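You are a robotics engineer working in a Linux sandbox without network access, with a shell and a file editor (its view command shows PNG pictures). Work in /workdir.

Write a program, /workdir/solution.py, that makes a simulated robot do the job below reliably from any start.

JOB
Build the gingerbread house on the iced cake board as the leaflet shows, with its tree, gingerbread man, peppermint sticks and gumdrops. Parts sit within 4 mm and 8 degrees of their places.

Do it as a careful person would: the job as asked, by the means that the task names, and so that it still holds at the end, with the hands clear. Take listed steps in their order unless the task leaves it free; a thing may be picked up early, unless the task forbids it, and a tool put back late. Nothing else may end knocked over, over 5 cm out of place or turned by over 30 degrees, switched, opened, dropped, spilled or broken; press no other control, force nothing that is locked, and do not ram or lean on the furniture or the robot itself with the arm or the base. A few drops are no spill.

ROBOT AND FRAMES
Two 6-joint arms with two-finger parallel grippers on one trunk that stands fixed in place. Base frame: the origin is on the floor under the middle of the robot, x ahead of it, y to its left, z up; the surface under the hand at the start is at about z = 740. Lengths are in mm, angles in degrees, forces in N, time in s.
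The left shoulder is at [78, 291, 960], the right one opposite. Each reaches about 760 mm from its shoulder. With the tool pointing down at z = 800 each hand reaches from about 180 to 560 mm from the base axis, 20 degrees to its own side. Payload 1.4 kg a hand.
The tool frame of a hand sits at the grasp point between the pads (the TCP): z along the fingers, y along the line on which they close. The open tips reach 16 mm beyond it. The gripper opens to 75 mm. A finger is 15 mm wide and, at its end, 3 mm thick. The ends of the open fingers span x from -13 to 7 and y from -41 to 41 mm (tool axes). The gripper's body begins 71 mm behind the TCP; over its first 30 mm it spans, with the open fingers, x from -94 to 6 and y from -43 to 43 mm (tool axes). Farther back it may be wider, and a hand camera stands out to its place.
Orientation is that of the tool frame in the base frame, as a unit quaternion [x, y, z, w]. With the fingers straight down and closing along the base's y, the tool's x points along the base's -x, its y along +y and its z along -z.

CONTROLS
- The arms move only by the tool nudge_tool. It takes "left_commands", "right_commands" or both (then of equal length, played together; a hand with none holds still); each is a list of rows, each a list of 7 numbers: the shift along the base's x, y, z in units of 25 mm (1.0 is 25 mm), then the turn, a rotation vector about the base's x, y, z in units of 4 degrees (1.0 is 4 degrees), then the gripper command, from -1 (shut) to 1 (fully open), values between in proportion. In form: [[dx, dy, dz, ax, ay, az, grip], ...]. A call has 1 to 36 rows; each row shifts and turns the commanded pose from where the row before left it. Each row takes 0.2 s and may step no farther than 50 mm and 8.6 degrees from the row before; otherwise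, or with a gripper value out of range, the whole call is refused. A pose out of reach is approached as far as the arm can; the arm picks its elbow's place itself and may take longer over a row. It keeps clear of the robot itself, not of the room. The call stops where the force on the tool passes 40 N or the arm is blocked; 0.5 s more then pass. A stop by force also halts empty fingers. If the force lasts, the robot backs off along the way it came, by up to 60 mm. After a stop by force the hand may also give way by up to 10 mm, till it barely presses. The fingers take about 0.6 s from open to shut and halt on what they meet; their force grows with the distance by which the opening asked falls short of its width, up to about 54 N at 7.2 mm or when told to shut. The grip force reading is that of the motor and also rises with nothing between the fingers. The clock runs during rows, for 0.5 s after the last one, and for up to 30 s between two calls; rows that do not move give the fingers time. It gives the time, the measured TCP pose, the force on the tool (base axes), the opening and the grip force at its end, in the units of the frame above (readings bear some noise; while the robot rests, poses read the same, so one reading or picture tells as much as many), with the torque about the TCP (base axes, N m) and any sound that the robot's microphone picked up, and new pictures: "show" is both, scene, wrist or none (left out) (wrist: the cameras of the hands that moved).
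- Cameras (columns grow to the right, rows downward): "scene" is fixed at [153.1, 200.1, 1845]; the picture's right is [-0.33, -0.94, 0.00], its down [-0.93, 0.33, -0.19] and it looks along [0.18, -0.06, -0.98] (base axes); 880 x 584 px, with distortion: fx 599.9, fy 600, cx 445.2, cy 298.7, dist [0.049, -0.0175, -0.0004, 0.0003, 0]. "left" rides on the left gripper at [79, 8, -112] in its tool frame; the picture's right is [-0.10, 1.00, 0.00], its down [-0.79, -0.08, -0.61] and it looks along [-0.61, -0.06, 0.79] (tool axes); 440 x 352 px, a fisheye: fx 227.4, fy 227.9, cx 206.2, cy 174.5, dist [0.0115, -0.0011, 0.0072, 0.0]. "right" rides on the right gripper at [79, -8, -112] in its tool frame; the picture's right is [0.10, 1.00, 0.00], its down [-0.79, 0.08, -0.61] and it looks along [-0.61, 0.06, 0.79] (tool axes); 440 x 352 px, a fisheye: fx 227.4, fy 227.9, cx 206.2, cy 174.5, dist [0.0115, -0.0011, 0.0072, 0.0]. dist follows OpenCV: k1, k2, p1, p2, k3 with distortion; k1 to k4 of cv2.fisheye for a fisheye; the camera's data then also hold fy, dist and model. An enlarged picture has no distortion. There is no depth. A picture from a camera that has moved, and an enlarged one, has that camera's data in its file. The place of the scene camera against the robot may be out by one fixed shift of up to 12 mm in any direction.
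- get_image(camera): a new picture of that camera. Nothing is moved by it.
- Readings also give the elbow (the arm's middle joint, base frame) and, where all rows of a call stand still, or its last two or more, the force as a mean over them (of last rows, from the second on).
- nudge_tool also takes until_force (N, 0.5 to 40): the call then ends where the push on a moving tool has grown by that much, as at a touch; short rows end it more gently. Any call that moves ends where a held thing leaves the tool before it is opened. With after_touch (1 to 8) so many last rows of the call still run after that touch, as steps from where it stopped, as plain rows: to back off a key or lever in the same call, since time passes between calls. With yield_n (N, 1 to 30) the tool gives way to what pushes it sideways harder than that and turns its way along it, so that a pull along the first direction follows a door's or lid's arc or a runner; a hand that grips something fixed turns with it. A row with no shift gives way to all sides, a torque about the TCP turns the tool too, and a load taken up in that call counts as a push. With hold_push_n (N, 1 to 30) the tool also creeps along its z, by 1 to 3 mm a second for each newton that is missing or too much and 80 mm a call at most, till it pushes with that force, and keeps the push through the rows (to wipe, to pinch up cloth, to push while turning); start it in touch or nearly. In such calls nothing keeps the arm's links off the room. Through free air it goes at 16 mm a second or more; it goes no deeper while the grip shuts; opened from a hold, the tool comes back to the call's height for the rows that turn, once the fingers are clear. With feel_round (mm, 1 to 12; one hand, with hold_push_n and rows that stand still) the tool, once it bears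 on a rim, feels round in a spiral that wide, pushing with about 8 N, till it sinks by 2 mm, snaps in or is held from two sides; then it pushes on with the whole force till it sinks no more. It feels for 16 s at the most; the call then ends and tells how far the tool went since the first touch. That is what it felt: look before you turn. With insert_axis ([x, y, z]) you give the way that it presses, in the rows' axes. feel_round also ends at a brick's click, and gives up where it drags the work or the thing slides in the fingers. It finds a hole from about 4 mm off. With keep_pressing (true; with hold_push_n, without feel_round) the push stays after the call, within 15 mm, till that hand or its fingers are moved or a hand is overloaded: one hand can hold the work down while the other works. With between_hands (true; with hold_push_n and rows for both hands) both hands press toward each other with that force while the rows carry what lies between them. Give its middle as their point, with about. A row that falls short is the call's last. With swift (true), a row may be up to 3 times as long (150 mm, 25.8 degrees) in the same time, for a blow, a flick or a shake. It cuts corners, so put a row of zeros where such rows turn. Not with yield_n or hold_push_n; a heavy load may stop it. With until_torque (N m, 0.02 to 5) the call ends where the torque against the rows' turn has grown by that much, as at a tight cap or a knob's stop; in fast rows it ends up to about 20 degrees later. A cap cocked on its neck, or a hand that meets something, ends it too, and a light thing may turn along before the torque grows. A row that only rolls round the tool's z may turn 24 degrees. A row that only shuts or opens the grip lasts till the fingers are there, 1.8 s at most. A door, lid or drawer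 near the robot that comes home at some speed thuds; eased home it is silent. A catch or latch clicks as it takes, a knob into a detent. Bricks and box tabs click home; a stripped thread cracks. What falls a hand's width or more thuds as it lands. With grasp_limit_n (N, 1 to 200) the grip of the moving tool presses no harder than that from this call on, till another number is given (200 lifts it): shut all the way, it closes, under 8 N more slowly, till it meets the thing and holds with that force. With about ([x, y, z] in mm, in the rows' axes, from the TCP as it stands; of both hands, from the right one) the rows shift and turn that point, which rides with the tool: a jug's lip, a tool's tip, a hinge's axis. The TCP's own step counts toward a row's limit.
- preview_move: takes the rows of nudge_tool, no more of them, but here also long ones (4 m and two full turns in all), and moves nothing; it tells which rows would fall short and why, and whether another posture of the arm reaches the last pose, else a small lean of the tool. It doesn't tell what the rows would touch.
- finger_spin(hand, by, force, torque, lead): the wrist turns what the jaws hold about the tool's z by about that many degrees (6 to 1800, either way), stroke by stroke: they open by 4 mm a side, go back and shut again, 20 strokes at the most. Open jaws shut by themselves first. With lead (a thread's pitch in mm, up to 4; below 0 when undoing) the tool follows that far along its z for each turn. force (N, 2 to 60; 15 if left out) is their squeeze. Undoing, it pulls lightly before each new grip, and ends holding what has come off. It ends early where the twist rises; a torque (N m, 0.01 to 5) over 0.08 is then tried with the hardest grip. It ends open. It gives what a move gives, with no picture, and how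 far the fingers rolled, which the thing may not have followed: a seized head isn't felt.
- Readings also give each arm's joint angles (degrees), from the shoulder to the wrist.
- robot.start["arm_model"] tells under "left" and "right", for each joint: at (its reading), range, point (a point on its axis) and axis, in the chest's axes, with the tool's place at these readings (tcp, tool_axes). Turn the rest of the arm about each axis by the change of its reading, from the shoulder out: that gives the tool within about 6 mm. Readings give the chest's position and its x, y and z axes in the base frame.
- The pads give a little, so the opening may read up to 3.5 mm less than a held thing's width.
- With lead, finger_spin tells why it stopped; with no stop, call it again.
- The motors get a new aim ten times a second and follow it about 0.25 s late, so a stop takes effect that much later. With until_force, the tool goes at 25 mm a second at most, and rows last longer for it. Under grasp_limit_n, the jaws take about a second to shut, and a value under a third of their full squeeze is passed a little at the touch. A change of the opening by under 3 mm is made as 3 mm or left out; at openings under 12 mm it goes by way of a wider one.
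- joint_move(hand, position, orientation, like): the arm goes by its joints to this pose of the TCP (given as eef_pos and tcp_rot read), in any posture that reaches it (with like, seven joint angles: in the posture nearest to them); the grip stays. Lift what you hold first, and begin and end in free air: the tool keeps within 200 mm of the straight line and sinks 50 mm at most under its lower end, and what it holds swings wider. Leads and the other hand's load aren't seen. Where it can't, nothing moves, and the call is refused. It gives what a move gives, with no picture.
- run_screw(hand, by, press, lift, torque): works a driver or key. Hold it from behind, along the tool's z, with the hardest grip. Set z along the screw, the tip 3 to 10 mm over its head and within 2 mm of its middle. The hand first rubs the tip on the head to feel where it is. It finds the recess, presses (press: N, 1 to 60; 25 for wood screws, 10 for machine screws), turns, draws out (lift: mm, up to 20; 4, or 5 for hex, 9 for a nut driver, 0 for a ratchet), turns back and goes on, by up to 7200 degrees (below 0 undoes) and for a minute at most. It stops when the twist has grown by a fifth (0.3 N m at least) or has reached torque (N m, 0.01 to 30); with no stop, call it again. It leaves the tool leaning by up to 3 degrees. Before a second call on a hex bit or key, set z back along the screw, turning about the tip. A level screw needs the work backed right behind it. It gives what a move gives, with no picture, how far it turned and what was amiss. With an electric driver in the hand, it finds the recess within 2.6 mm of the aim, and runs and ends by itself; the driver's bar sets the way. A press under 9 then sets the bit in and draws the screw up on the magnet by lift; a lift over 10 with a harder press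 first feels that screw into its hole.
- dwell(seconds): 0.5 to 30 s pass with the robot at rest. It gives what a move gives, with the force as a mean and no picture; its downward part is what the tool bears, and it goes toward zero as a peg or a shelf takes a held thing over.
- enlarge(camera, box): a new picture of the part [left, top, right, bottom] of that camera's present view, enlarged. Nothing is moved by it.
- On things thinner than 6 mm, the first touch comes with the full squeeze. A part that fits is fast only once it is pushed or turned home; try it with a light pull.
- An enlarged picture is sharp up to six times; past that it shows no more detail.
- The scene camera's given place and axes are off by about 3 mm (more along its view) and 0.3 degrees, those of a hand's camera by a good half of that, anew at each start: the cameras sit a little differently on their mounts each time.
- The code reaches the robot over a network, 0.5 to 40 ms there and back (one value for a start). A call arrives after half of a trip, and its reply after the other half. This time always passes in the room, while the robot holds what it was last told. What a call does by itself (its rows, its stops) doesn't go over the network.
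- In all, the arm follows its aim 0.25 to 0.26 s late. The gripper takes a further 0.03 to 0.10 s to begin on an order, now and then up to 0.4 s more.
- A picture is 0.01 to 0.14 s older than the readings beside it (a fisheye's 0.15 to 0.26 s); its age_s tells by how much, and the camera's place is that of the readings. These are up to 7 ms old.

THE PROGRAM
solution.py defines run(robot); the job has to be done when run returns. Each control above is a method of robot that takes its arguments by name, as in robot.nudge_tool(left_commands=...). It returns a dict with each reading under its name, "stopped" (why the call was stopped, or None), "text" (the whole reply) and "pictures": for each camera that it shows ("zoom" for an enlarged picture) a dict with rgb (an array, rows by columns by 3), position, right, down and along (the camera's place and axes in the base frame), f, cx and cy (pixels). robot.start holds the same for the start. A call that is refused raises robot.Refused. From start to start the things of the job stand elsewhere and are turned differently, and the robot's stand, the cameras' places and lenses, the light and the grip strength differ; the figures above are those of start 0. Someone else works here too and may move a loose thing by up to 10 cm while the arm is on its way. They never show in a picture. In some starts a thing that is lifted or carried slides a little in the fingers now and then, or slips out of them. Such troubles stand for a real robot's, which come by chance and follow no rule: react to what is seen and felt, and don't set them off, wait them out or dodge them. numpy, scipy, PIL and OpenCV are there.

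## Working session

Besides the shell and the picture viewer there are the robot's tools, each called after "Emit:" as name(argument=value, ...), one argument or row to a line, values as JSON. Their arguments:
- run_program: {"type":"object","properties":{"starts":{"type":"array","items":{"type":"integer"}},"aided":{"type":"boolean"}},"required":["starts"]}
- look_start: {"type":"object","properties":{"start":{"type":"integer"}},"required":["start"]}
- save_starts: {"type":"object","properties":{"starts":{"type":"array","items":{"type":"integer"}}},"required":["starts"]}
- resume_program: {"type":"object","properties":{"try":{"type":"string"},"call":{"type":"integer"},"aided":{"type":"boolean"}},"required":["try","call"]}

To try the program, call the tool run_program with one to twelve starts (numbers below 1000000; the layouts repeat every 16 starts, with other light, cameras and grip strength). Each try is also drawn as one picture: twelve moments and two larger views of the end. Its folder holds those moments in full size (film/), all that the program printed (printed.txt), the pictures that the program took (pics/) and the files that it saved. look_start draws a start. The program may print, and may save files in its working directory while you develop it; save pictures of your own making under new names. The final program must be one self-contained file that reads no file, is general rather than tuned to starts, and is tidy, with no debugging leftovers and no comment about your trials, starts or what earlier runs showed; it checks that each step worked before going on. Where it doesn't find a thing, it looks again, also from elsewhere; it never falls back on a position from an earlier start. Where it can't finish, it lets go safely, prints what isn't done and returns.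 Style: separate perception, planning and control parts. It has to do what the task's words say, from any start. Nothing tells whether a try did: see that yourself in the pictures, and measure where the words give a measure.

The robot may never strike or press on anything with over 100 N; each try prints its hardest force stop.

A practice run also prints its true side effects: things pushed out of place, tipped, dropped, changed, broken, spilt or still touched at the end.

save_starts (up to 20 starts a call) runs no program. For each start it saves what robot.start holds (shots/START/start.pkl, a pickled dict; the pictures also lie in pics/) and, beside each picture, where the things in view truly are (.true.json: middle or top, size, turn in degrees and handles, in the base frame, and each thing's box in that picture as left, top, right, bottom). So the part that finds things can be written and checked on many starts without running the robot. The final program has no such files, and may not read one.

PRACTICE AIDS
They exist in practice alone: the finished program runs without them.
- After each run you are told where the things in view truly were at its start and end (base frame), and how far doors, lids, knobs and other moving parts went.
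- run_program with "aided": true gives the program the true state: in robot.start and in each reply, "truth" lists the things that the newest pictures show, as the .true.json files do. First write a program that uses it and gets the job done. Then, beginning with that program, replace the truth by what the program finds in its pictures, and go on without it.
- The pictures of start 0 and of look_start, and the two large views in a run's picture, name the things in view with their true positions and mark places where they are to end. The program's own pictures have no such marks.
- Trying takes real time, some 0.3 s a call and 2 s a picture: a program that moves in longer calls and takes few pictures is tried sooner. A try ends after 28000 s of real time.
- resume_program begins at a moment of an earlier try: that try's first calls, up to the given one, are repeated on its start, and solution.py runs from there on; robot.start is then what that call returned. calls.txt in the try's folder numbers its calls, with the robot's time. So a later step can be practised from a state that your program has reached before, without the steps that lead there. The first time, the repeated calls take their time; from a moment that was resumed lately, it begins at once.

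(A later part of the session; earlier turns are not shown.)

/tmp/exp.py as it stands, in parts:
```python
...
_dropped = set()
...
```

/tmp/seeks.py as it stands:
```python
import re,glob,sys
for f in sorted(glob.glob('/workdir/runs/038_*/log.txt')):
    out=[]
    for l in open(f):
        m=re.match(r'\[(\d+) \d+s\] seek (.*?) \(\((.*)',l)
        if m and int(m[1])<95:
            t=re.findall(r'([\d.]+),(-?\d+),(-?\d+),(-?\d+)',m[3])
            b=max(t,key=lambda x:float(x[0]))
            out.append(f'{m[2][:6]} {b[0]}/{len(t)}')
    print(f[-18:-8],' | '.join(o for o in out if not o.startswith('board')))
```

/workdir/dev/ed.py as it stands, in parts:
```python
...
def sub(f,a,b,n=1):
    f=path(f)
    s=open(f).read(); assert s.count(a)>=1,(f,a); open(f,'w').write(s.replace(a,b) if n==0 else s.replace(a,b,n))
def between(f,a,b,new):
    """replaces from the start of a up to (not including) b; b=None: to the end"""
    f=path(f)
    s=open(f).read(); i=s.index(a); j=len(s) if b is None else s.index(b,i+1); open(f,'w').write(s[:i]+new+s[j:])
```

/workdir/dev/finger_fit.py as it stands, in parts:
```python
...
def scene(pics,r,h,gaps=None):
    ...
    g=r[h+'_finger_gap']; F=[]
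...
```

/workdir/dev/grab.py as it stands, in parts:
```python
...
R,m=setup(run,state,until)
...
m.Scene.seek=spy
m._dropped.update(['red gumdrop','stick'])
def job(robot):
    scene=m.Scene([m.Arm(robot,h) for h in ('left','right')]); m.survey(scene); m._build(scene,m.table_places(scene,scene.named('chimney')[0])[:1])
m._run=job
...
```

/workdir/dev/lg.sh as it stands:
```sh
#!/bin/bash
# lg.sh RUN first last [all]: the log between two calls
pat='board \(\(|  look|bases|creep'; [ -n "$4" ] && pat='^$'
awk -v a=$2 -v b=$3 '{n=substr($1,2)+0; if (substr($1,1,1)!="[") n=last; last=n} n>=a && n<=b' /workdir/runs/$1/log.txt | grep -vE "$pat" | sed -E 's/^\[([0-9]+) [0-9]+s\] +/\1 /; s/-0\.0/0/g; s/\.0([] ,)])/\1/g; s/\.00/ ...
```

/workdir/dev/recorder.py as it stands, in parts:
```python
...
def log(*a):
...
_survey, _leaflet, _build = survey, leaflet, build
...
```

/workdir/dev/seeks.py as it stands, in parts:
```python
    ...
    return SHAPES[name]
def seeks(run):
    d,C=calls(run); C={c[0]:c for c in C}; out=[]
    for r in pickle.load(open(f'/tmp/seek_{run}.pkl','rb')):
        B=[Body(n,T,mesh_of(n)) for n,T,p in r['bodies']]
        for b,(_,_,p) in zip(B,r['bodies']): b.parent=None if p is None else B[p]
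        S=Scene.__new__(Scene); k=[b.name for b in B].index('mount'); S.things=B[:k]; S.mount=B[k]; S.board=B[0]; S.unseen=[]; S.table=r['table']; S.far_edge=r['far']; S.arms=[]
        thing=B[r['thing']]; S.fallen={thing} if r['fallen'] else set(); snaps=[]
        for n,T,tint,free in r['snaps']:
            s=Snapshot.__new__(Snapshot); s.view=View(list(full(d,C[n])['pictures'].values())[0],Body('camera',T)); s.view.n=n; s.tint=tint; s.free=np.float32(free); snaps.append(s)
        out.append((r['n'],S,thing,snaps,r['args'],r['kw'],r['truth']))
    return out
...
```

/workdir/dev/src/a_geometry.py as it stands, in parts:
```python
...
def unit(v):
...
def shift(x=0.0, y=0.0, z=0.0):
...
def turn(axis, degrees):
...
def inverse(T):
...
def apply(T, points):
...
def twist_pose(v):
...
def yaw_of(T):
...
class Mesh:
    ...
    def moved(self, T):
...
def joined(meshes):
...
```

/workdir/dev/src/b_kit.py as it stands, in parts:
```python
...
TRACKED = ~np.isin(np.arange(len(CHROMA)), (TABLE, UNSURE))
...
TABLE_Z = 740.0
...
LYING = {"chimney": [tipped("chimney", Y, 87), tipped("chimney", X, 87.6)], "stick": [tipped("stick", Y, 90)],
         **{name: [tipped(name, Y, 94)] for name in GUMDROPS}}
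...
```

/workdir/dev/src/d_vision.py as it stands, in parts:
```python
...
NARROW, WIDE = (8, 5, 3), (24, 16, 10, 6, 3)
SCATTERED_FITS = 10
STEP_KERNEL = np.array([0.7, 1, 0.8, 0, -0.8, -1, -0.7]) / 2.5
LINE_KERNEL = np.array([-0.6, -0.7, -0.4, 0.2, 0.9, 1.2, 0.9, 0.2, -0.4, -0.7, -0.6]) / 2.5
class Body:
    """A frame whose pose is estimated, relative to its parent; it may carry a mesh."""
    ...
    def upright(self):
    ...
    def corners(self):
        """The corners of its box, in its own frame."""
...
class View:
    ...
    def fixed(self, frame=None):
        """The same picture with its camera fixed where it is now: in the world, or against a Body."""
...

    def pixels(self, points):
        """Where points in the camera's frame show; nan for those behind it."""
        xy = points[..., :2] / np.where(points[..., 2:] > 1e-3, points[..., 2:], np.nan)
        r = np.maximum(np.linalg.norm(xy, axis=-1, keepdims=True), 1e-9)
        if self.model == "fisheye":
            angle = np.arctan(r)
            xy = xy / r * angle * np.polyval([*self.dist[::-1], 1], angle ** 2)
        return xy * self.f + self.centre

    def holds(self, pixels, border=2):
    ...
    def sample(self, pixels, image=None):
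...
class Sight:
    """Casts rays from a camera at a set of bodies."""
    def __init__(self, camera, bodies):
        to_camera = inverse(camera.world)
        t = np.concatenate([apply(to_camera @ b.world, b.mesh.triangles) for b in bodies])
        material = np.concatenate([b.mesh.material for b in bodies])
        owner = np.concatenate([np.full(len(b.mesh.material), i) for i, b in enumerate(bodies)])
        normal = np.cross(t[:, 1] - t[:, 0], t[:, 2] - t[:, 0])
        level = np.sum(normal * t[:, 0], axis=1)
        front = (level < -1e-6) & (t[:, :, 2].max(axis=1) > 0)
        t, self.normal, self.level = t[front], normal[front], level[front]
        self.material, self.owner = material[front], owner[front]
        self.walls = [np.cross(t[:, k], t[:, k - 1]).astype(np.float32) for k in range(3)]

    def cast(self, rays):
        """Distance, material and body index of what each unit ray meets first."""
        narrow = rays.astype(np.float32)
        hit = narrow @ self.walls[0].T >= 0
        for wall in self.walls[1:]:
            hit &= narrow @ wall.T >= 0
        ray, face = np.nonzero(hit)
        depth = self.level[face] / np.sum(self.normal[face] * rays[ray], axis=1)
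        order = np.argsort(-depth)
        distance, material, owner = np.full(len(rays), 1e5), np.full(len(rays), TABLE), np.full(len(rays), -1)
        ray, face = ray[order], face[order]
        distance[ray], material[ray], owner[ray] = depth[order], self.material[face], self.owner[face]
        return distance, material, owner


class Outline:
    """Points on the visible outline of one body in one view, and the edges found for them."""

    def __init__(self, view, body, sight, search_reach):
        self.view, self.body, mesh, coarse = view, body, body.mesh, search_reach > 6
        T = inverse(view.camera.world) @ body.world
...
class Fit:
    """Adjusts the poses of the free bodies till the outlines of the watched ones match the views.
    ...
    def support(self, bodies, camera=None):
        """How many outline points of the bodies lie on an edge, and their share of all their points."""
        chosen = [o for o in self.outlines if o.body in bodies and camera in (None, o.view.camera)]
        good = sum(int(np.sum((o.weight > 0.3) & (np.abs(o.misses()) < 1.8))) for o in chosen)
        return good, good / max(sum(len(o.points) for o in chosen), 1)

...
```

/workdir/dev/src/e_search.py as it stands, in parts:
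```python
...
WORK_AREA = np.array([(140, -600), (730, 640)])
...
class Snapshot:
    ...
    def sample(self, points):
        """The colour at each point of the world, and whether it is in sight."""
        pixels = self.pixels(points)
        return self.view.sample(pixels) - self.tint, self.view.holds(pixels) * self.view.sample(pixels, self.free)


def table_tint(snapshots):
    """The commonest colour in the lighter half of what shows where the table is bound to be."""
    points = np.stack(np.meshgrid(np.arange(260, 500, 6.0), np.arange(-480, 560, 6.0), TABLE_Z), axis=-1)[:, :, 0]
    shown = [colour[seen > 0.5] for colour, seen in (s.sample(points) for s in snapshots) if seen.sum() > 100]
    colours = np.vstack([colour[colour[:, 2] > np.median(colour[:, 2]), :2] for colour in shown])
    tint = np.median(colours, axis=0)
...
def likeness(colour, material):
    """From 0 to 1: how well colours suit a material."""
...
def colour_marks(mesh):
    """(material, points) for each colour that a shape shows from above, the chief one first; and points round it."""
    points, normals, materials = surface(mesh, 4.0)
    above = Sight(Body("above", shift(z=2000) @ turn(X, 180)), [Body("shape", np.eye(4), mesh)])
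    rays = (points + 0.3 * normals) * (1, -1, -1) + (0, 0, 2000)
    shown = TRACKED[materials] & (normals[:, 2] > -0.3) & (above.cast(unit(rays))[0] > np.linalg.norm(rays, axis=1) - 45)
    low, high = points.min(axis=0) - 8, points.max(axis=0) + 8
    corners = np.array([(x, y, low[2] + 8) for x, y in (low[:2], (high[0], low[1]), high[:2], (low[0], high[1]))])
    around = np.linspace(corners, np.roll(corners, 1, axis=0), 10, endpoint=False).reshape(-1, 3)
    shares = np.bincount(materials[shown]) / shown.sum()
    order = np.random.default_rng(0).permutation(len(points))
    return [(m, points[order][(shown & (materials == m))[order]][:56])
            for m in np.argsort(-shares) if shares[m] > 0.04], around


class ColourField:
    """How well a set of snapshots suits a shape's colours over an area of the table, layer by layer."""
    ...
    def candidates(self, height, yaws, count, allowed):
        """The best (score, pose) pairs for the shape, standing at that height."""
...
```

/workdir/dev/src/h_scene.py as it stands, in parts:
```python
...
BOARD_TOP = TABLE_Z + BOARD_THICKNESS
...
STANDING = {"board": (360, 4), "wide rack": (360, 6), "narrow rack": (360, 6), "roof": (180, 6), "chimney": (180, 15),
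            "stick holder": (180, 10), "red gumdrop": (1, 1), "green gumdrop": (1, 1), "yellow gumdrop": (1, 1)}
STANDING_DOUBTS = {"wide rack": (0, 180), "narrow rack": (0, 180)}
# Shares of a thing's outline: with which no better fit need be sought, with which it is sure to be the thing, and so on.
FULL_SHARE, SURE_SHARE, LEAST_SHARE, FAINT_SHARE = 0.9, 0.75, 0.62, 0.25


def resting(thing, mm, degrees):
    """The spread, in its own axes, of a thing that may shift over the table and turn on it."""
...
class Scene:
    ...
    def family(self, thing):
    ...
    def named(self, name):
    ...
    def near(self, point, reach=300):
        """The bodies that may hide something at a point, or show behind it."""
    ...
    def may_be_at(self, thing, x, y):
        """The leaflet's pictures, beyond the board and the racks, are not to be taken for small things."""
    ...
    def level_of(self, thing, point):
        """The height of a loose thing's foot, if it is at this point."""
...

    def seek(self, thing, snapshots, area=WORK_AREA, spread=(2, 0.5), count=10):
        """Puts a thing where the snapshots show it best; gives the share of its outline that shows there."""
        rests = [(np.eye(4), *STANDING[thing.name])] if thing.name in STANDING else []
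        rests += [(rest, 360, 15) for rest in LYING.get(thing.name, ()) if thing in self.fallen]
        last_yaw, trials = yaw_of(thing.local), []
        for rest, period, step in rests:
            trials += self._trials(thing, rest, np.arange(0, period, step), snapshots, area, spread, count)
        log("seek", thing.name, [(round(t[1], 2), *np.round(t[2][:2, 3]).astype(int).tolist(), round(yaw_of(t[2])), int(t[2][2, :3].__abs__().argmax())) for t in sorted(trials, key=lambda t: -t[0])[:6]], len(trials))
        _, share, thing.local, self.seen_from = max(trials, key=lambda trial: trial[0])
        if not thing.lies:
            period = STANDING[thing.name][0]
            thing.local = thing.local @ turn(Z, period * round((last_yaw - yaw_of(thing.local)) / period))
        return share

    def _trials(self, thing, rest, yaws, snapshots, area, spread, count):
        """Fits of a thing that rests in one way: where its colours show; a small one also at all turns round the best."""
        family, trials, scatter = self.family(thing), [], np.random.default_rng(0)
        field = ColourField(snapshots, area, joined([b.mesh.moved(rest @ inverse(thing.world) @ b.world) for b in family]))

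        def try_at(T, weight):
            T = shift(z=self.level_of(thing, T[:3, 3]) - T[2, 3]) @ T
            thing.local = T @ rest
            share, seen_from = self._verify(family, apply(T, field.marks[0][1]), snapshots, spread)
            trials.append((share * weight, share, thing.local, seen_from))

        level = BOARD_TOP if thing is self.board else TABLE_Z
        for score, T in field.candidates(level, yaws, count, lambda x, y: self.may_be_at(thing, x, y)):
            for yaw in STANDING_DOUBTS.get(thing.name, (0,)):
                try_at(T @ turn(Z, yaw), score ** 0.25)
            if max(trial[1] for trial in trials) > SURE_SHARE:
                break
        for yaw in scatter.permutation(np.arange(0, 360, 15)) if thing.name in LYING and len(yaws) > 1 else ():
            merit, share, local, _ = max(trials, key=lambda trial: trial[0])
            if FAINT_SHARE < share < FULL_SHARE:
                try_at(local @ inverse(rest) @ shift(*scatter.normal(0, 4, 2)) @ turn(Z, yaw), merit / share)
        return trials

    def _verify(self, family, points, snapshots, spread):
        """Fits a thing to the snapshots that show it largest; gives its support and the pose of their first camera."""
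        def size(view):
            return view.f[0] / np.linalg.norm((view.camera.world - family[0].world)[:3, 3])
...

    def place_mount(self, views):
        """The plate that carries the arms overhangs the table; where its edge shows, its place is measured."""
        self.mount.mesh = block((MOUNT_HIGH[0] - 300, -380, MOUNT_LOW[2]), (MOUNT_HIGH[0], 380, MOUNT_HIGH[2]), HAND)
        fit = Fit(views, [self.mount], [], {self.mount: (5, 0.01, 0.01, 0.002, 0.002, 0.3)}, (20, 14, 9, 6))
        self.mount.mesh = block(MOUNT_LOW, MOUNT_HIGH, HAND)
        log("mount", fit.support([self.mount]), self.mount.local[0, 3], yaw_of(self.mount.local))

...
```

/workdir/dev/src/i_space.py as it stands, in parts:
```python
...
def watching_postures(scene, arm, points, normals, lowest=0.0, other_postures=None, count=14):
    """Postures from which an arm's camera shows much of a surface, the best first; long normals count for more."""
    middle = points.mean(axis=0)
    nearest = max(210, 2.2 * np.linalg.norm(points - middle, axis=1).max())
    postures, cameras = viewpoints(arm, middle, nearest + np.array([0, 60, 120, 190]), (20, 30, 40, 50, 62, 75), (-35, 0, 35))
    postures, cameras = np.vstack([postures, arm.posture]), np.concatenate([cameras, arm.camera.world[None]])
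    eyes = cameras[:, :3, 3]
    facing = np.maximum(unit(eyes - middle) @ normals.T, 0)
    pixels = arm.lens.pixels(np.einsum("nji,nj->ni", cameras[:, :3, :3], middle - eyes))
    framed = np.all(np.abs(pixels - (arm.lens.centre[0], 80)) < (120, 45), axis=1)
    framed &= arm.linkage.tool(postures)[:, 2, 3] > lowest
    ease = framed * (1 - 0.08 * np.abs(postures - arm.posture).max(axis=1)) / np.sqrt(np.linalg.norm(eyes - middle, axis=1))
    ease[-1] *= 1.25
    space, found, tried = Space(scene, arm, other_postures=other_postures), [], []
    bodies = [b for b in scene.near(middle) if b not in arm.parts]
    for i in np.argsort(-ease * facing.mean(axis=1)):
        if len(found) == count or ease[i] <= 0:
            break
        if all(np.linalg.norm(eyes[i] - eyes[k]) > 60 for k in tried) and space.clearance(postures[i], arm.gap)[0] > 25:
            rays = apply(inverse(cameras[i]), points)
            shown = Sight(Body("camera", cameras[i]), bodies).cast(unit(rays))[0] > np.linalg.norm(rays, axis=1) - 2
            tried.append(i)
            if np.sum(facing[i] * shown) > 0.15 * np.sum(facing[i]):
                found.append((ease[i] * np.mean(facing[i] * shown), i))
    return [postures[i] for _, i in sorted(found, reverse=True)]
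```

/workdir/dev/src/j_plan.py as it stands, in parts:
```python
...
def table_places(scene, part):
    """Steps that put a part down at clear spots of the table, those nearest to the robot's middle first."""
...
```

```bash
cd /workdir/dev; cat survey_test.py; sed -n 1,119p src/i_space.py
```

```text
"""offline test of the search for loose things, from the pictures of runs/012_*"""
import sys,time,pickle,builtins
from replay import *
import truth
builtins.log=lambda *a: LOG.append(a); builtins.show=lambda *a:None
LOG=[]
import k_moves as m
from k_moves import *
np.set_printoptions(suppress=True,precision=1,linewidth=200)
def load(s):
    R=Replay(f'012_start{s}'); sc=Scene([Arm(R,h) for h in('left','right')])
    st=pickle.load(open(glob.glob(R.d+'/state_*.pkl')[0],'rb')); sc.board.local=st['things'][0][1]
    for a,x in zip(sc.arms,st['arms']): _,a.offsets,_,_,_,a.camera.local,sc.tints[a]=x
    shots={a:[] for a in sc.arms}
    for c in R.c[1:]:
        if c[1]=='nudge_tool':
            for a in sc.arms: a._note(c[3])
        else:
            a=sc.arms[c[2]['camera']=='right']
            if len(shots[a])<12: shots[a].append((a.read,View(list(full(R.d,c)['pictures'].values())[0],a.camera)))
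    for a in sc.arms: a.set_bias(a.offsets)
    return sc,shots
def check(s,sc):
    W=truth.truth_world(truth.layout(s)); out=[]; C=sc.board.world@inverse(W['board'].world)
    for t in W.values():
        if not t.parent: t.local=C@t.local
    for b in sc.things:
        if b.parent: continue
        ts=[t for t in W.values() if t.kind==b.name]
        if not ts: out.append(f'{b.name[:4]}@{b.world[0,3]:.0f},{b.world[1,3]:.0f}'); continue
        t=min(ts,key=lambda t:gap_between(t.world,b.world)[0]); p=STANDING[b.name][0]
        d=np.linalg.norm((t.world-b.world)[:2,3]); a=(yaw_of(b.world)-yaw_of(t.world)+p/2)%p-p/2
        out.append(f"{b.name[:4]}:{d:.0f}/{abs(a):.0f}({getattr(b,'share',0):.2f})"+('!!' if d>12 or abs(a)>8 else ''))
    return ' '.join(out)
if __name__=='__main__':
    for s in [int(a) for a in sys.argv[1:]] or [16,17,18,19,20,21,22,23,26,27,29,31]:
        sc,shots=load(s); t=time.time(); LOG.clear()
        sc.tints={a:np.float32(np.r_[t[:2],0]) for a,t in sc.tints.items()}
        snaps=[x for a in sc.arms for x in snapshots_of(sc,a,shots[a])]
        sc.table=table_outline(snaps); found=sc.board
        for name in LOOSE:
            for x in snaps: x.cover(sc.family(found))
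            found=sc.add(name); found.share=sc.seek(found,snaps)
        print(s,check(s,sc),f'{time.time()-t:.0f}s',flush=True)
        if len(sys.argv)==2:
            for l in LOG: print(*l)
from h_scene import *

# ======================================================================================
# Planning: free space, routes and viewpoints
# ======================================================================================

BACKDROP_TOP = 1030.0
LIMIT_MARGIN = np.radians([3, 3, 6, 2, 4, 7])
FAR, ARMS_APART, WRIST_BULGE = 60.0, 46.0, 28.0
TUCKED = np.radians([0, -25, 100, 83, 90, 0])


def carried(T, points):
    """Points of the tool's frame under each of many tool poses."""
    return points @ T[:, :3, :3].transpose(0, 2, 1) + T[:, None, :3, 3]


def arm_balls(arm, postures, gap):
    """Centres (for each posture) and radii of the balls that fill a hand and then the arm's links."""
    joints, T = arm.linkage.frames(postures)
    hand = hand_balls(gap)
    links = [np.linspace(joints[:, i], joints[:, i + 1], count, axis=1) for i, count in enumerate((8, 8, 3))]
    return np.concatenate([carried(T, hand[:, :3]), *links], axis=1), np.r_[hand[:, 3], np.full(19, 42.0)]


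def bulk(arm, postures, gap):
    """Centres and radii of the few large balls by which the arms keep clear of each other."""
    centres, radii = arm_balls(arm, postures, gap)
    tips = carried(arm.linkage.tool(postures), np.array([(0, 0, 0), (-25, 0, -35)]))
    return np.concatenate([centres[:, radii > 15], tips], axis=1), np.r_[radii[radii > 15], gap / 2 + 12, gap / 2 + 18]


def off_mount(points):
    """How far points, given in its frame, are from the plate that carries the arms."""
    return np.linalg.norm(np.maximum(np.maximum(MOUNT_LOW - points, points - MOUNT_HIGH), 0), axis=-1)


def within_limits(arm, postures, share=1.0):
    low, high = arm.limits.T
    with np.errstate(invalid="ignore"):
        return np.all((postures > low + share * LIMIT_MARGIN) & (postures < high - share * LIMIT_MARGIN), axis=-1)


class Space:
    """The room that one arm has among the things, the table, the backdrop and the robot itself."""

    def __init__(self, scene, arm, without=(), other_postures=None):
        self.scene, self.arm = scene, arm
        things = [b for b in scene.unseen or scene.things if b not in without and arm.tool not in b.chain()]
        self.tree = cKDTree(np.vstack([np.zeros(3), *(apply(b.world, surface(b.mesh, 4.0)[0]) for b in things)]))
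        other = scene.other(arm)
        self.others = np.array([(*other.linkage.base, 60)])
        for posture in [other.posture] if other_postures is None else other_postures:
            centres, radii = bulk(other, posture[None], other.gap)
            self.others = np.vstack([self.others, np.c_[centres[0], radii]])

    def things_at(self, centres):
        return np.minimum(self.tree.query(centres, distance_upper_bound=FAR + 42)[0], centres[..., 2] - TABLE_Z)

    def room_at(self, centres):
        x, y, z = np.moveaxis(centres, -1, 0)
        backdrop = np.maximum(self.scene.backdrop(y, z) - x, z - BACKDROP_TOP)
        return np.minimum(backdrop, off_mount(apply(inverse(self.scene.mount.world), centres)))

    def allowed(self, postures, gap):
        """How far each posture is from where the robot, going by its own readings, stops short of its plate."""
        centres, radii = arm_balls(self.arm, postures - self.arm.bias, gap)
        return np.min(off_mount(centres) - radii - WRIST_BULGE * (np.arange(len(radii)) >= len(radii) - 3), axis=1)

    def robot_at(self, centres):
        return np.min(np.linalg.norm(centres[..., None, :] - self.others[:, :3], axis=-1) - self.others[:, 3], axis=-1)

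    def apart(self, postures, gap):
        """How much farther from the other arm each posture is than the robot insists on."""
        centres, radii = bulk(self.arm, postures, gap)
        return np.min(self.robot_at(centres) - radii, axis=1) - ARMS_APART

    def clearance(self, postures, gap, load=None):
        """The least distance to anything, for each posture; load is points in the tool's frame."""
        postures = np.reshape(postures, (-1, 6))
        if not np.all(np.isfinite(postures)):
            return np.full(len(postures), -FAR)
        centres, radii = arm_balls(self.arm, postures, gap)
        hand, upper_arm = slice(0, -19), slice(-19, -11)
        large = radii > 7
        trunk = np.concatenate([centres[:, upper_arm], np.tile(self.arm.linkage.base - 55 * Z, (len(centres), 1, 1))], 1)
        own = np.linalg.norm(centres[:, hand][:, large[hand], None] - trunk[:, None], axis=-1).min(axis=-1) - 42
        found = [self.things_at(centres) - radii, self.room_at(centres) - radii,
                 np.c_[self.apart(postures, gap), 2 * self.allowed(postures, gap)], own - radii[hand][large[hand]]]
        if load is not None:
            points = carried(self.arm.linkage.tool(postures), load)
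            found += [self.things_at(points), self.room_at(points), self.robot_at(points[:, ::8]) - 12]
        self.found = found  # DEV
        return np.minimum(np.concatenate(found, axis=1).min(axis=1), FAR)

    def is_open(self, first, last, gap, load, margin):
        """Whether the joints can go straight from one posture to another; the ends may be tighter than the way."""
        count = int(np.max(np.abs(last - first) * (550, 550, 450, 300, 200, 130)) / 10) + 2
        postures = np.linspace(first, last, count)
        tips = self.arm.linkage.tool(postures)[:, :3, 3]
        found = self.clearance(postures, gap, load)
        ends = [found[i] - 2 + 0.25 * np.linalg.norm(tips - tips[i], axis=1) for i in (0, -1)]
        return bool(np.all(found >= np.minimum(margin, np.minimum(*ends))))

    def route(self, first, last, gap, load=None, margin=22.0):
        """Postures to pass between two postures, or None; it rises over things, or draws the arm in."""
        def escapes(posture):
            T = self.arm.linkage.tool(posture)
            raised = [self.arm.linkage.posture(shift(z=h) @ T) for h in (35, 80, 130)]
            raised += [self.arm.linkage.posture(T @ shift(z=-70))]
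            raised += [posture - np.radians([0, a, b, 0, 0, 0]) for a, b in ((8, 0), (16, 0), (20, -8), (28, 0))]
            tucked = np.r_[posture[0], TUCKED[1:4], posture[4:]]
            ways = [[]] + [[q] for q in raised if within_limits(self.arm, q)]
            return ways + [way + [tucked] for way in ways]

        @lru_cache(maxsize=None)
        def open_leg(a, b):
            return self.is_open(np.array(a), np.array(b), gap, load, margin)
```

```bash
cd /workdir/dev; grep -n "STATE" /workdir/runs/047_start49/log.txt /workdir/runs/047_start51/log.txt /workdir/runs/047_start53/log.txt| cut -c15-120; (./py grab.py 047_start49 275 324 | cut -c1-200 | tail -3 ) 2>&1 &
cd /workdir/dev; ./lg.sh 047_start51 80 260 | grep -E "seek|PLAN|PICK|DROP|TROUBLE|GIVEN|STATE" | cut -c1-150 | head -50; wait
```

```text
047_start49/log.txt:35:[79 158s] STATE 79 cpu 33.73
047_start49/log.txt:121:[185 321s] STATE 185 cpu 59.78
047_start49/log.txt:193:[275 454s] STATE 275 cpu 82.22
047_start51/log.txt:35:[80 168s] STATE 80 cpu 30.59
047_start51/log.txt:72:[129 271s] STATE 129 cpu 51.47
047_start51/log.txt:159:[232 410s] STATE 232 cpu 70.71
047_start53/log.txt:52:[110 238s] STATE 110 cpu 53.47
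047_start53/log.txt:156:[232 415s] STATE 232 cpu 101.99
047_start53/log.txt:235:[327 566s] STATE 327 cpu 133.60
047_start53/log.txt:328:[436 713s] STATE 436 cpu 156.72
80 STATE 80 cpu 30.59
80 PLAN red gumdrop right 2.80 0 20 [0.2 0.1 -1 -1.6 -0.9 20.3] 
80 PICK red gumdrop lies False [457 -336.1 749.5] [0 0 1] TRUE (((455,-343,750),17,0))
100 DROP red gumdrop [447.1 -199.6 820.7] [-0.2 0.5 0.8]
101 TROUBLE Stopped dropped
105 seek red gumdrop ((0.43,347,-166,0,2),(0.25,336,-198,-180,0),(0.23,339,-180,150,0),(0.06,356,-199,-30,0),(0,345,-186,0,2),(0,345,-242,0,2)) 20
106 seek red gumdrop ((0.43,346,-166,0,2),(0,345,-186,0,2),(0,345,-242,0,2),(0,369,-186,0,2),(0,345,-210,0,2),(0,369,-242,0,2)) 20
107 seek red gumdrop ((0,345,-186,0,2),(0,345,-246,0,2),(0,345,-162,0,2),(0,369,-186,0,2),(0,345,-222,0,2),(0,369,-162,0,2)) 20
109 seek red gumdrop ((0.43,481,-216,0,2),(0,346,-194,0,2),(0,346,-166,0,2),(0,474,-190,0,2),(0,470,-166,0,2),(0,370,-186,0,2)) 20
110 seek red gumdrop ((0.43,481,-216,0,2),(0,474,-190,0,2),(0,470,-166,0,2),(0,494,-158,0,2),(0,498,-190,0,2),(0,470,-142,0,2)) 20
112 seek red gumdrop ((0.44,463,-170,-120,0),(0.43,474,-163,15,0),(0.40,464,-163,135,0),(0.18,467,-152,60,0),(0.17,461,-160,165,0),(0,346,-166,0,2)) 4
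114 seek red gumdrop ((0.07,476,-180,-60,0),(0,470,-166,0,2),(0,494,-170,0,2),(0,474,-142,0,2),(0,470,-118,0,2),(0,470,-94,0,2)) 20
116 seek red gumdrop ((0,290,-570,0,2),(0,290,-546,0,2),(0,290,-522,0,2),(0,290,-498,0,2),(0,290,-474,0,2),(0,290,-450,0,2)) 20
118 seek red gumdrop ((0.04,350,-147,0,2),(0.03,231,-138,0,2),(0,348,-170,0,2),(0,232,-170,0,2),(0,232,18,0,2),(0,316,-158,0,2)) 20
120 seek red gumdrop ((0.16,474,-443,0,2),(0.16,472,-404,0,2),(0.15,465,-443,180,0),(0.14,462,-404,180,0),(0,470,-570,0,2),(0,470,-546,0,2)) 20
122 seek red gumdrop ((0,290,30,0,2),(0,290,54,0,2),(0,290,78,0,2),(0,290,102,0,2),(0,290,126,0,2),(0,290,150,0,2)) 20
124 seek red gumdrop ((1,511,261,90,0),(0.75,521,265,45,0),(0.60,513,273,-90,0),(0.57,514,268,0,2),(0.57,515,273,75,0),(0.44,510,275,-135,0)) 30
128 seek red gumdrop ((0.52,511,244,1,0),(0.29,493,239,-180,0),(0.23,503,234,0,2),(0,486,236,0,2),(0,486,260,0,2),(0,486,284,0,2)) 32
128 GIVEN UP the red gumdrop is out of reach
129 STATE 129 cpu 51.47
129 PLAN stick right 1 0 20 [0.3 0.1 -0.9 -2.3 -0.6 54.6] 
129 PICK stick lies False [570.9 -211.6 775] [0 0 1] TRUE (((573,-220,775),-78,0),((582,-259,775),-78,0))
162 DROP stick [507.2 -92.8 800.6] [0.3 -0.5 0.8]
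163 TROUBLE Stopped dropped
167 seek stick ((0.96,527,-133,131,0)) 1
175 seek stick ((0.81,501,-83,-49,0),(0.80,500,-80,-52,0),(0.80,531,-138,-38,0),(0.80,529,-137,-36,0),(0.79,501,-85,-47,0),(0.79,532,-140,-41,0)) 25
175 PLAN stick right 1.30 0 20 [-0.3 0.2 -0.9 2.1 -1.2 54.6] 
175 PICK stick lies False [585.6 -248.3 775] [0 0 1] TRUE (((515,-119,745),-153,90),((583,-259,775),-79,0))
232 STATE 232 cpu 70.71
232 PLAN chimney right 0 0 20 [0 0 -1 0 0 46] 
232 PICK chimney lies False [369 -369.6 763.5] [0 0 1] TRUE (((367,-375,763),1,0))
234 seek chimney ((0.95,374,-369,3,2)) 1
252 DROP chimney [406.2 -158.5 791.7] [0 -0.6 0.8]
253 TROUBLE Stopped dropped
257 seek chimney ((0.81,405,-156,-166,1),(0.81,405,-157,-163,1),(0.74,408,-153,-161,1),(0.73,408,-155,-159,1),(0.67,394,-120,14,1),(0.65,402,-157,-170
[324 580s] PLAN chimney right 2.20 0 20.00 [0.0 0.5 -0.9 -0.0 -3.5 45.1] 
[324 580s] PICK chimney lies False [525.9 -379.4 763.5] [0.0 -0.0 1.0] TRUE (((509.00,-389.00,763.00),-37.00,0))
```

```bash
cd /workdir/dev; python3 - <<'E'
s=open('grab.py').read()
s=s.replace("m._dropped.update(['red gumdrop','stick'])","what=sys.argv[4] if len(sys.argv)>4 else 'chimney'\nm._dropped.update({'chimney':['red gumdrop','stick'],'stick':['red gumdrop'],'gumdrop':[]}[what])")
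s=s.replace("m._build(scene,m.table_places(scene,scene.named('chimney')[0])[:1])","m._build(scene,{'chimney':lambda:m.table_places(scene,scene.named('chimney')[0])[:1],'stick':lambda:m._leaflet()[12][:1],'gumdrop':lambda:m._leaflet()[11]}[what]())")
s=s.replace("f'/tmp/seek_{run}.pkl'","f'/tmp/seek_{run}_{what}.pkl'")
open('grab.py','w').write(s)
s=open('seeks.py').read()
s=s.replace("def seeks(run):","def seeks(run,what='chimney'):").replace("f'/tmp/seek_{run}.pkl'","f'/tmp/seek_{run}_{what}.pkl'")
open('seeks.py','w').write(s)
E
for s in 49 52 58; do mv /tmp/seek_047_start$s.pkl /tmp/seek_047_start${s}_chimney.pkl; done
grep -E "seek stick|seek chimney" /workdir/runs/047_start5[1238]/log.txt /workdir/runs/047_start49/log.txt | cut -c19-40 | awk '{print $1}' | sed 's/log.txt:\[//' | tr '\n' ' '
(./py grab.py 047_start51 80 128 gumdrop; ./py grab.py 047_start51 129 175 stick;  ./py grab.py 047_start51 232 270; ./py grab.py 047_start53 436 471; ./py grab.py 047_start53 327 380 stick ) >/dev/null 2>&1 &
(./py grab.py 047_start52 225 275 stick; ./py grab.py 047_start58 204 250 stick; ./py grab.py 047_start49 185 235 stick;  ./py grab.py 047_start49 79 130 gumdrop; ./py grab.py 047_start52 141 190 gumdrop ) >/dev/null 2>&1; wait; ls -la /tmp/seek_*
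```

```text
start51/79 start51/79 start51/167 start51/175 start51/234 start51/257 start51/265 start52/77 start52/77 start52/249 start52/257 start52/314 start52/336 start52/337 start52/338 start52/348 start52/350 start52/351 start52/356 start52/358 start52/360 start52/362 start52/364 start52/369 start52/371 start52/373 start52/375 start52/377 start52/378 start52/379 start52/381 start52/382 start52/383 start52/385 start52/387 start52/389 start53/79 start53/79 start53/359 start53/360 start53/361 start53/367 start53/438 start53/462 start53/471 start53/488 start53/492 start53/508 start53/514 start53/531 start53/537 start53/554 start53/560 start53/577 start53/583 start53/600 start53/604 start58/79 start58/79 start58/230 start58/238 start58/298 start58/322 start58/328 start58/330 start58/338 start49/78 start49/78 start49/210 start49/218 start49/278 start49/283 start49/284 start49/285 start49/286 start49/287 start49/289 start49/290 start49/292 start49/294 start49/296 start49/298 start49/300 start49/302 start49/304 start49/307 start49/312 start49/313 start49/314 start49/315 start49/317 start49/318 start49/320 start49/322 start49/324 start49/326 start49/331 start49/332 start49/333 start49/334 start49/336 start49/338 start49/340 start49/342 start49/344 start49/346 start49/348 start49/350 start49/355 start49/356 start49/357 start49/358 start49/361 start49/366 start49/367 start49/368 start49/369 start49/371 start49/373 -rw-r--r-- 1 agent agent 29536275 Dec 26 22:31 /tmp/seek_047_start49_chimney.pkl
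-rw-r--r-- 1 agent agent   983764 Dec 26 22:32 /tmp/seek_047_start49_gumdrop.pkl
-rw-r--r-- 1 agent agent   983764 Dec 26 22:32 /tmp/seek_047_start49_stick.pkl
-rw-r--r-- 1 agent agent  1181278 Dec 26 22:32 /tmp/seek_047_start51_chimney.pkl
-rw-r--r-- 1 agent agent 15547455 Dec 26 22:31 /tmp/seek_047_start51_gumdrop.pkl
-rw-r--r-- 1 agent agent   983762 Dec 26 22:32 /tmp/seek_047_start51_stick.pkl
-rw-r--r-- 1 agent agent  2934277 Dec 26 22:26 /tmp/seek_047_start52_chimney.pkl
-rw-r--r-- 1 agent agent   983766 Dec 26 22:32 /tmp/seek_047_start52_gumdrop.pkl
-rw-r--r-- 1 agent agent   983768 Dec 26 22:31 /tmp/seek_047_start52_stick.pkl
-rw-r--r-- 1 agent agent  1181286 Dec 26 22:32 /tmp/seek_047_start53_chimney.pkl
-rw-r--r-- 1 agent agent  1764398 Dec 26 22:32 /tmp/seek_047_start53_stick.pkl
-rw-r--r-- 1 agent agent  2158441 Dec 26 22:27 /tmp/seek_047_start58_chimney.pkl
-rw-r--r-- 1 agent agent   983788 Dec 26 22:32 /tmp/seek_047_start58_stick.pkl
```

```bash
cd /workdir/dev; cp -r src bak/src_ctx14; cat > /tmp/e1.py <<'E'
from ed import *
between('h_scene.py','    def seek(self, thing','    def place_mount','''    def seek(self, thing, snapshots, area=WORK_AREA, spread=(2, 0.5), count=10):
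        """Puts a thing where the snapshots show it best; gives the share of its outline that shows there."""
        rests = [(np.eye(4), *STANDING[thing.name])] if thing.name in STANDING else []
        rests += [(rest, 360, 15) for rest in LYING.get(thing.name, ()) if thing in self.fallen]
        last_yaw, trials = yaw_of(thing.local), []
        for rest, period, step in rests:
            trials += self._trials(thing, rest, np.arange(0, period, step), snapshots, area, spread, count)
        log("seek", thing.name, [(round(t[1], 2), *np.round(t[2][:2, 3]).astype(int).tolist(), round(yaw_of(t[2])), int(t[2][2, :3].__abs__().argmax())) for t in sorted(trials, key=lambda t: -t[0])[:6]], len(trials))
        _, share, thing.local, self.seen_from = max(trials, key=lambda trial: trial[0])
        if not thing.lies:
            period = STANDING[thing.name][0]
            thing.local = thing.local @ turn(Z, period * round((last_yaw - yaw_of(thing.local)) / period))
        return share

    def _trials(self, thing, rest, yaws, snapshots, area, spread, count):
        """Fits of a thing that rests in one way: where its colours show; a small one also at all turns round the best."""
        trials, scatter = [], np.random.default_rng(0)
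        field = ColourField(snapshots, area, joined([b.mesh.moved(rest @ inverse(thing.world) @ b.world) for b in self.family(thing)]))

        def try_at(T, weight):
            thing.local = shift(z=self.level_of(thing, T[:3, 3]) - T[2, 3]) @ T @ rest
            share, seen_from = self._verify(thing, snapshots, spread, resting(thing, 10, 10))
            trials.append((share * weight, share, thing.local, seen_from))

        level = BOARD_TOP if thing is self.board else TABLE_Z
        for score, T in field.candidates(level, yaws, count, lambda x, y: self.may_be_at(thing, x, y)):
            for yaw in STANDING_DOUBTS.get(thing.name, (0,)):
                try_at(T @ turn(Z, yaw), score ** 0.25)
            if max(trial[1] for trial in trials) > SURE_SHARE:
                break
        for yaw in scatter.permutation(np.arange(0, 360, 15)) if thing.name in LYING and len(yaws) > 1 else ():
            merit, share, local, _ = max(trials, key=lambda trial: trial[0])
            if FAINT_SHARE < share < FULL_SHARE:
                try_at(local @ inverse(rest) @ shift(*scatter.normal(0, 4, 2)) @ turn(Z, yaw), merit / share)
        return trials

    def find_lean(self, part, snapshots, share):
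        """A part that has fallen may lean on something: tries it askew, and gives the best share."""
        best, scatter, middle = part.local, np.random.default_rng(0), shift(*part.corners().mean(axis=0))
        for spread in np.linspace(1.5, 0.3, LEANING_FITS):
            part.local = best @ middle @ twist_pose(spread * scatter.normal(0, np.repeat((6, 0.4), 3))) @ inverse(middle)
            found = self._verify(part, snapshots, (3, 0.7), np.repeat((15, 25), 3))[0]
            if found > share:
                share, best = found, part.local
        part.local = best
        return share

    def _verify(self, thing, snapshots, spread, freedom):
        """Fits a thing to the snapshots that show it largest; gives its support and the pose of their first camera."""
        family, (material, marks) = self.family(thing), colour_marks(thing.mesh)[0][0]

        def size(view):
            return view.f[0] / np.linalg.norm((view.camera.world - thing.world)[:3, 3])

        def worth(s):
            return s.sample(apply(thing.world, marks)[None])[1].mean() ** 2 * np.sqrt(size(s.view))

        chosen = [s.detached() for s in sorted(snapshots, key=worth, reverse=True)[:3] if worth(s) > 0.1]
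        if not chosen:
            return 0.0, snapshots[0].view.camera.world
        views, others = [s.view for s in chosen], [b for b in self.near(thing.position) if b in self.things or b is self.mount]
        free = {thing: freedom, **{v.camera: np.repeat(spread, 3) for v in views}}
        fit = Fit(views, family, others, free, (30, 22) * int(size(views[0]) > 2.4) + (16, 12, 9, 7, 5, 3))
        share = float(np.mean([fit.support([b])[1] for b in family]))
        if thing.name in LYING:
            shown = np.vstack([s.colours_at(apply(thing.world, marks), others) for s in chosen])
            self.last = shown.mean(axis=0), len(shown), likeness(shown.sum(axis=0) / max(len(shown), 8), material)  # DEV
            share *= min(likeness(shown.sum(axis=0) / max(len(shown), 8), material) / LEAST_LIKENESS, 1)
        return share, views[0].camera.world

''')
sub('h_scene.py','FULL_SHARE, SURE_SHARE, LEAST_SHARE, FAINT_SHARE = 0.9, 0.75, 0.62, 0.25\n','FULL_SHARE, SURE_SHARE, LEAST_SHARE, FAINT_SHARE = 0.9, 0.75, 0.62, 0.25\nLEAST_LIKENESS, LEANING_FITS = 0.25, 30\n')
sub('e_search.py','''    def pixels(self, points):
        return self.view''','''    def detached(self):
        """The same snapshot with a camera of its own, which a fit may move."""
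        snapshot = copy(self)
        snapshot.view = self.view.fixed()
        return snapshot

    def pixels(self, points):
        return self.view''')
sub('e_search.py','''self.view.sample(pixels, self.free)

''','''self.view.sample(pixels, self.free)

    def colours_at(self, points, bodies):
        """The colours of those of the points that are in the picture and that none of the bodies hides."""
        shown = self.view.holds(self.pixels(points)) & Sight(self.view.camera, bodies).shows(points)
        return self.sample(points[None])[0][0, shown]

''')
sub('d_vision.py','''        to_camera = inverse(camera.world)
        t = np.concatenate([apply(to_camera @ b.world''','''        self.to_camera = inverse(camera.world)
        t = np.concatenate([apply(self.to_camera @ b.world''')
sub('d_vision.py','''        return distance, material, owner

''','''        return distance, material, owner

    def shows(self, points, depth=2.0):
        """Which points of the world lie no deeper than this behind what hides them."""
        rays = apply(self.to_camera, points)
        return self.cast(unit(rays))[0] > np.linalg.norm(rays, axis=1) - depth

''')
sub('i_space.py','''            rays = apply(inverse(cameras[i]), points)
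            shown = Sight(Body("camera", cameras[i]), bodies).cast(unit(rays))[0] > np.linalg.norm(rays, axis=1) - 2
''','''            shown = Sight(Body("camera", cameras[i]), bodies).shows(points)
''')
sub('e_search.py','''    rays = (points + 0.3 * normals) * (1, -1, -1) + (0, 0, 2000)
    shown = TRACKED[materials] & (normals[:, 2] > -0.3) & (above.cast(unit(rays))[0] > np.linalg.norm(rays, axis=1) - 45)
''','''    shown = TRACKED[materials] & (normals[:, 2] > -0.3) & above.shows(points + 0.3 * normals, 45)
''')
sub('d_vision.py','return good, good / max(sum(len(o.points) for o in chosen), 1)','return good, good / max(sum(len(o.points) for o in chosen), FEWEST_POINTS)')
sub('d_vision.py','SCATTERED_FITS = 10\n','SCATTERED_FITS, FEWEST_POINTS = 10, 10\n')
E
cat ed.py; cp /tmp/e1.py e1.py; ./py e1.py; rm e1.py
cat > t.py <<'E'
from seeks import *
import warnings; warnings.simplefilter('ignore')
def tr(truth,thing):
    t=truth['things'] if isinstance(truth,dict) else truth
    return [(x['centre'],x['yaw'],x['tilt']) for x in t if thing.name in x['name']]
for a in sys.argv[1:]:
  s,what,*ns=a.split(':')
  for n,S,thing,snaps,a,k,truth in seeks('047_start'+s,what):
    if ns and str(n) not in ns: continue
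    t0=time.time(); sh=S.seek(thing,snaps,*a,**k); T=thing.local; S._verify(thing,snaps,(3,.7),resting(thing,1,1)); thing.local=T
    print(s,what,n,len(snaps),f'{sh:.2f}',apply(thing.world,thing.corners().mean(0)).round(),thing.upright.round(2),getattr(S,'last',None),tr(truth,thing),f'{time.time()-t0:.0f}s',flush=True)
E
(./py t.py 49:chimney:278:287:298:304:320:324 51:gumdrop:105:124:128 49:gumdrop 52:gumdrop 51:chimney 53:chimney >/tmp/o1 &  ./py t.py 49:stick 51:stick 52:stick 53:stick 58:stick > /tmp/o2; wait); sed -E 's/np.float(32|64)//g; s/array//g; s/, dtype=float32//g' /tmp/o1 /tmp/o2 | cut -c1-220
```

```text
import os
def path(f): return next(p for p in ('/workdir/dev/src/'+f,'/workdir/dev/'+f) if os.path.exists(p))
def sub(f,a,b,n=1):
    f=path(f)
    s=open(f).read(); assert s.count(a)>=1,(f,a); open(f,'w').write(s.replace(a,b) if n==0 else s.replace(a,b,n))
def between(f,a,b,new):
    """replaces from the start of a up to (not including) b; b=None: to the end"""
    f=path(f)
    s=open(f).read(); i=s.index(a); j=len(s) if b is None else s.index(b,i+1); open(f,'w').write(s[:i]+new+s[j:])
49 chimney 278 1 0.00 [ 519. -385.  764.] [-0. -0.  1.] (([nan, nan, nan]), 0, (0.0)) [([509.0, -389.0, 763.0], -37.0, 0)] 0s
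49 chimney 287 5 0.00 [ 520. -379.  764.] [ 0. -0.  1.] (([ 0.06, -0.01,  4.37]), 48, (0.0)) [([509.0, -389.0, 763.0], -37.0, 0)] 1s
49 chimney 298 11 0.00 [438.  38. 764.] [0. 0. 1.] (([-0.03, -0.08,  5.02]), 15, (0.0)) [([509.0, -389.0, 763.0], -37.0, 0)] 0s
49 chimney 304 14 0.00 [289.  22. 763.] [-0. -0.  1.] (([-0.04, -0.1 ,  4.85]), 14, (0.0)) [([509.0, -389.0, 763.0], -37.0, 0)] 1s
49 chimney 320 7 0.54 [405. 288. 763.] [-0. -0.  1.] (([0.1 , 0.14, 4.08]), 21, (0.12265004220931243)) [([509.0, -389.0, 763.0], -37.0, 0)] 1s
49 chimney 324 9 0.92 [ 519. -381.  764.] [ 0. -0.  1.] (([0.19, 0.09, 3.98]), 18, (0.2915073132932586)) [([509.0, -389.0, 763.0], -37.0, 0)] 1s
51 gumdrop 105 1 0.02 [ 347. -185.  750.] [ 0.85 -0.52 -0.07] (([0.39, 0.35, 3.99]), 23, (0.008447882703931816)) [([447.0, -209.0, 756.0], 2.0, 0)] 0s
51 gumdrop 124 12 0.01 [513. 282. 749.] [-0.01  1.   -0.07] (([0.15, 0.14, 4.6 ]), 43, (0.0)) [([447.0, -209.0, 756.0], 2.0, 0)] 1s
51 gumdrop 128 2 0.00 [503. 239. 750.] [ 1.    0.01 -0.07] (([0.26, 0.27, 4.4 ]), 13, (0.0020109522596644777)) [([447.0, -209.0, 756.0], 2.0, 0)] 0s
49 gumdrop 119 1 1.00 [504. -71. 749.] [-0. -0.  1.] (([ 0.6 , -0.02,  3.98]), 39, (0.7764141424412291)) [([498.0, -82.0, 750.0], 11.0, 0)] 0s
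49 gumdrop 127 4 0.99 [503. -69. 750.] [-0. -0.  1.] (([ 0.69, -0.03,  3.96]), 103, (0.9828483483411323)) [([498.0, -82.0, 750.0], 11.0, 0)] 3s
52 gumdrop 165 1 1.00 [342. -85. 759.] [-0.  0.  1.] (([ 0.62, -0.06,  4.21]), 40, (0.836548709007539)) [([351.0, -78.0, 759.0], 29.0, 0)] 0s
52 gumdrop 172 4 0.98 [341. -83. 760.] [0. 0. 1.] (([ 0.83, -0.03,  3.96]), 100, (0.9935890663402479)) [([351.0, -78.0, 759.0], 29.0, 0)] 3s
51 chimney 234 1 0.95 [ 374. -369.  764.] [0. 0. 1.] (([0.28, 0.22, 3.54]), 11, (0.9486296375031739)) [([367.0, -375.0, 763.0], 1.0, 0)] 0s
51 chimney 257 1 0.81 [ 399. -133.  754.] [-0.25  0.97  0.04] (([0.33, 0.29, 3.9 ]), 26, (0.9468772588764965)) [([397.0, -141.0, 759.0], 18.0, 75)] 3s
51 chimney 265 4 0.54 [ 398. -139.  754.] [-0.32  0.95  0.04] (([0.33, 0.31, 3.97]), 55, (0.9089323358864838)) [([397.0, -141.0, 759.0], 18.0, 75)] 9s
53 chimney 438 1 0.93 [ 463. -360.  764.] [0. 0. 1.] (([0.2 , 0.14, 3.79]), 20, (0.49229472497483606)) [([466.0, -346.0, 763.0], 35.0, 0)] 0s
53 chimney 462 1 1.00 [ 401. -168.  757.] [-0.83 -0.55  0.05] (([0.28, 0.23, 4.16]), 27, (0.9551691055882364)) [([399.0, -157.0, 757.0], 35.0, 87)] 2s
53 chimney 471 4 0.95 [ 402. -167.  757.] [-0.83 -0.56  0.05] (([0.32, 0.29, 4.04]), 77, (0.9445413843209362)) [([399.0, -157.0, 757.0], 35.0, 87)] 5s
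49 stick 210 1 0.95 [370. -91. 745.] [-1.    0.04 -0.  ] (([ 0.09, -0.06,  4.71]), 35, (0.27609254328875976)) [([366.0, -96.0, 744.0], -96.0, 90), ([515.0, -235.0, 775.0], -92.0, 0)] 0s
49 stick 218 4 0.88 [376. -92. 745.] [ 1.   -0.07 -0.  ] (([ 0.19, -0.02,  4.51]), 105, (0.34053367575481175)) [([366.0, -96.0, 744.0], -96.0, 90), ([515.0, -235.0, 775.0], -92.0, 0)] 5s
51 stick 167 1 0.96 [ 512. -106.  745.] [-0.48  0.88  0.  ] (([ 0.14, -0.06,  4.48]), 34, (0.5347088339945141)) [([515.0, -119.0, 745.0], -153.0, 90), ([583.0, -259.0, 775.0], -79.0, 0)] 0s
51 stick 175 4 0.81 [ 516. -111.  745.] [ 0.48 -0.88  0.  ] (([ 0.22, -0.04,  4.46]), 108, (0.5887572337104168)) [([515.0, -119.0, 745.0], -153.0, 90), ([583.0, -259.0, 775.0], -79.0, 0)] 4s
52 stick 249 1 0.93 [ 384. -135.  745.] [1.   0.05 0.  ] (([ 0.34, -0.02,  4.38]), 12, (0.3060738133257091)) [([364.0, -129.0, 745.0], 91.0, 90), ([392.0, -173.0, 775.0], -124.0, 0)] 0s
52 stick 257 4 0.92 [ 357. -136.  745.] [-1. -0. -0.] (([ 0.25, -0.03,  4.38]), 96, (0.4355663262311256)) [([364.0, -129.0, 745.0], 91.0, 90), ([392.0, -173.0, 775.0], -124.0, 0)] 0s
53 stick 359 1 0.20 [ 478. -216.  745.] [-0.73  0.68 -0.  ] (([ 0.18, -0.03,  4.58]), 15, (0.441997606237021)) [([457.0, -209.0, 761.0], 14.0, 90), ([482.0, -252.0, 775.0], -77.0, 0)] 0s
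53 stick 360 2 0.80 [ 468. -222.  745.] [-0.42  0.91 -0.  ] (([0.01, 0.01, 4.65]), 36, (0.0)) [([457.0, -209.0, 761.0], 14.0, 90), ([482.0, -252.0, 775.0], -77.0, 0)] 1s
53 stick 361 3 0.54 [ 464. -214.  745.] [-0.38  0.92 -0.  ] (([ 0.08, -0.05,  4.78]), 57, (0.14545729992154957)) [([457.0, -209.0, 761.0], 14.0, 90), ([482.0, -252.0, 775.0], -77.0, 0)] 1s
53 stick 367 3 0.00 [ 463. -220.  745.] [-0. -1.  0.] None [([457.0, -209.0, 761.0], 14.0, 90), ([482.0, -252.0, 775.0], -77.0, 0)] 0s
58 stick 230 1 0.89 [447.  27. 755.] [-0.53 -0.85  0.  ] (([ 0.15, -0.02,  4.59]), 33, (0.2694287334141529)) [([440.0, 15.0, 755.0], 142.0, 90), ([509.0, -115.0, 775.0], -92.0, 0)] 1s
58 stick 238 4 0.89 [442.  20. 755.] [-0.59 -0.81  0.  ] (([ 0.21, -0.05,  4.5 ]), 103, (0.6409169520839721)) [([440.0, 15.0, 755.0], 142.0, 90), ([509.0, -115.0, 775.0], -92.0, 0)] 4s
```

```bash
cd /workdir/dev; sed -i 's/^LEAST_LIKENESS, LEANING_FITS = 0.25, 30/LEAST_LIKENESS, LEANING_FITS = 0.2, 30/' src/h_scene.py; cat > t.py <<'E'
from seeks import *
import warnings; warnings.simplefilter('ignore')
def tr(truth,thing):
    t=truth['things'] if isinstance(truth,dict) else truth
    return [(x['centre'],x['yaw'],x['tilt']) for x in t if thing.name in x['name']]
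ims=[]
for a in sys.argv[1:]:
  s,what,*ns=a.split(':')
  for n,S,thing,snaps,a,k,truth in seeks('047_start'+s,what):
    if ns and str(n) not in ns: continue
    t0=time.time(); sh=S.seek(thing,snaps,*a,**k); t1=time.time(); sh2=S.find_lean(thing,snaps,sh)
    print(s,what,n,len(snaps),f'{sh:.2f} {sh2:.2f}',apply(thing.world,thing.corners().mean(0)).round(),thing.upright.round(2),round(np.degrees(np.arccos(thing.upright[2]))),tr(truth,thing),f'{t1-t0:.0f}s {time.time()-t1:.0f}s',flush=True)
E
(./py t.py 52:chimney:336:348 51:chimney:265 >/tmp/o1 &  ./py t.py 58:chimney:328:338 53:stick:361:367 > /tmp/o2; wait); cat /tmp/o1 /tmp/o2 | cut -c1-220
```

```text
52 chimney 336 1 0.46 0.89 [ 367. -211.  769.] [-0.16  0.73  0.66] 48 [([381.0, -206.0, 763.0], 177.0, 67)] 3s 1s
52 chimney 348 4 0.28 0.88 [ 371. -213.  763.] [0.01 0.93 0.37] 68 [([381.0, -206.0, 763.0], 177.0, 67)] 4s 4s
51 chimney 265 4 0.54 0.87 [ 398. -136.  759.] [-0.33  0.91  0.25] 75 [([397.0, -141.0, 759.0], 18.0, 75)] 11s 5s
58 chimney 328 3 0.30 0.38 [476. -94. 763.] [-0.31 -0.09  0.95] 19 [([472.0, -96.0, 763.0], 46.0, 70)] 3s 2s
58 chimney 338 4 0.33 0.54 [477. -95. 758.] [ 0.59 -0.72  0.36] 69 [([472.0, -96.0, 763.0], 46.0, 70)] 4s 3s
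53 stick 361 3 0.67 1.00 [ 459. -214.  747.] [-0.19  0.85 -0.49] 119 [([457.0, -209.0, 761.0], 14.0, 90), ([482.0, -252.0, 775.0], -77.0, 0)] 1s 2s
53 stick 367 3 0.00 0.91 [ 457. -215.  760.] [ 0.25 -0.97 -0.01] 91 [([457.0, -209.0, 761.0], 14.0, 90), ([482.0, -252.0, 775.0], -77.0, 0)] 0s 1s
```

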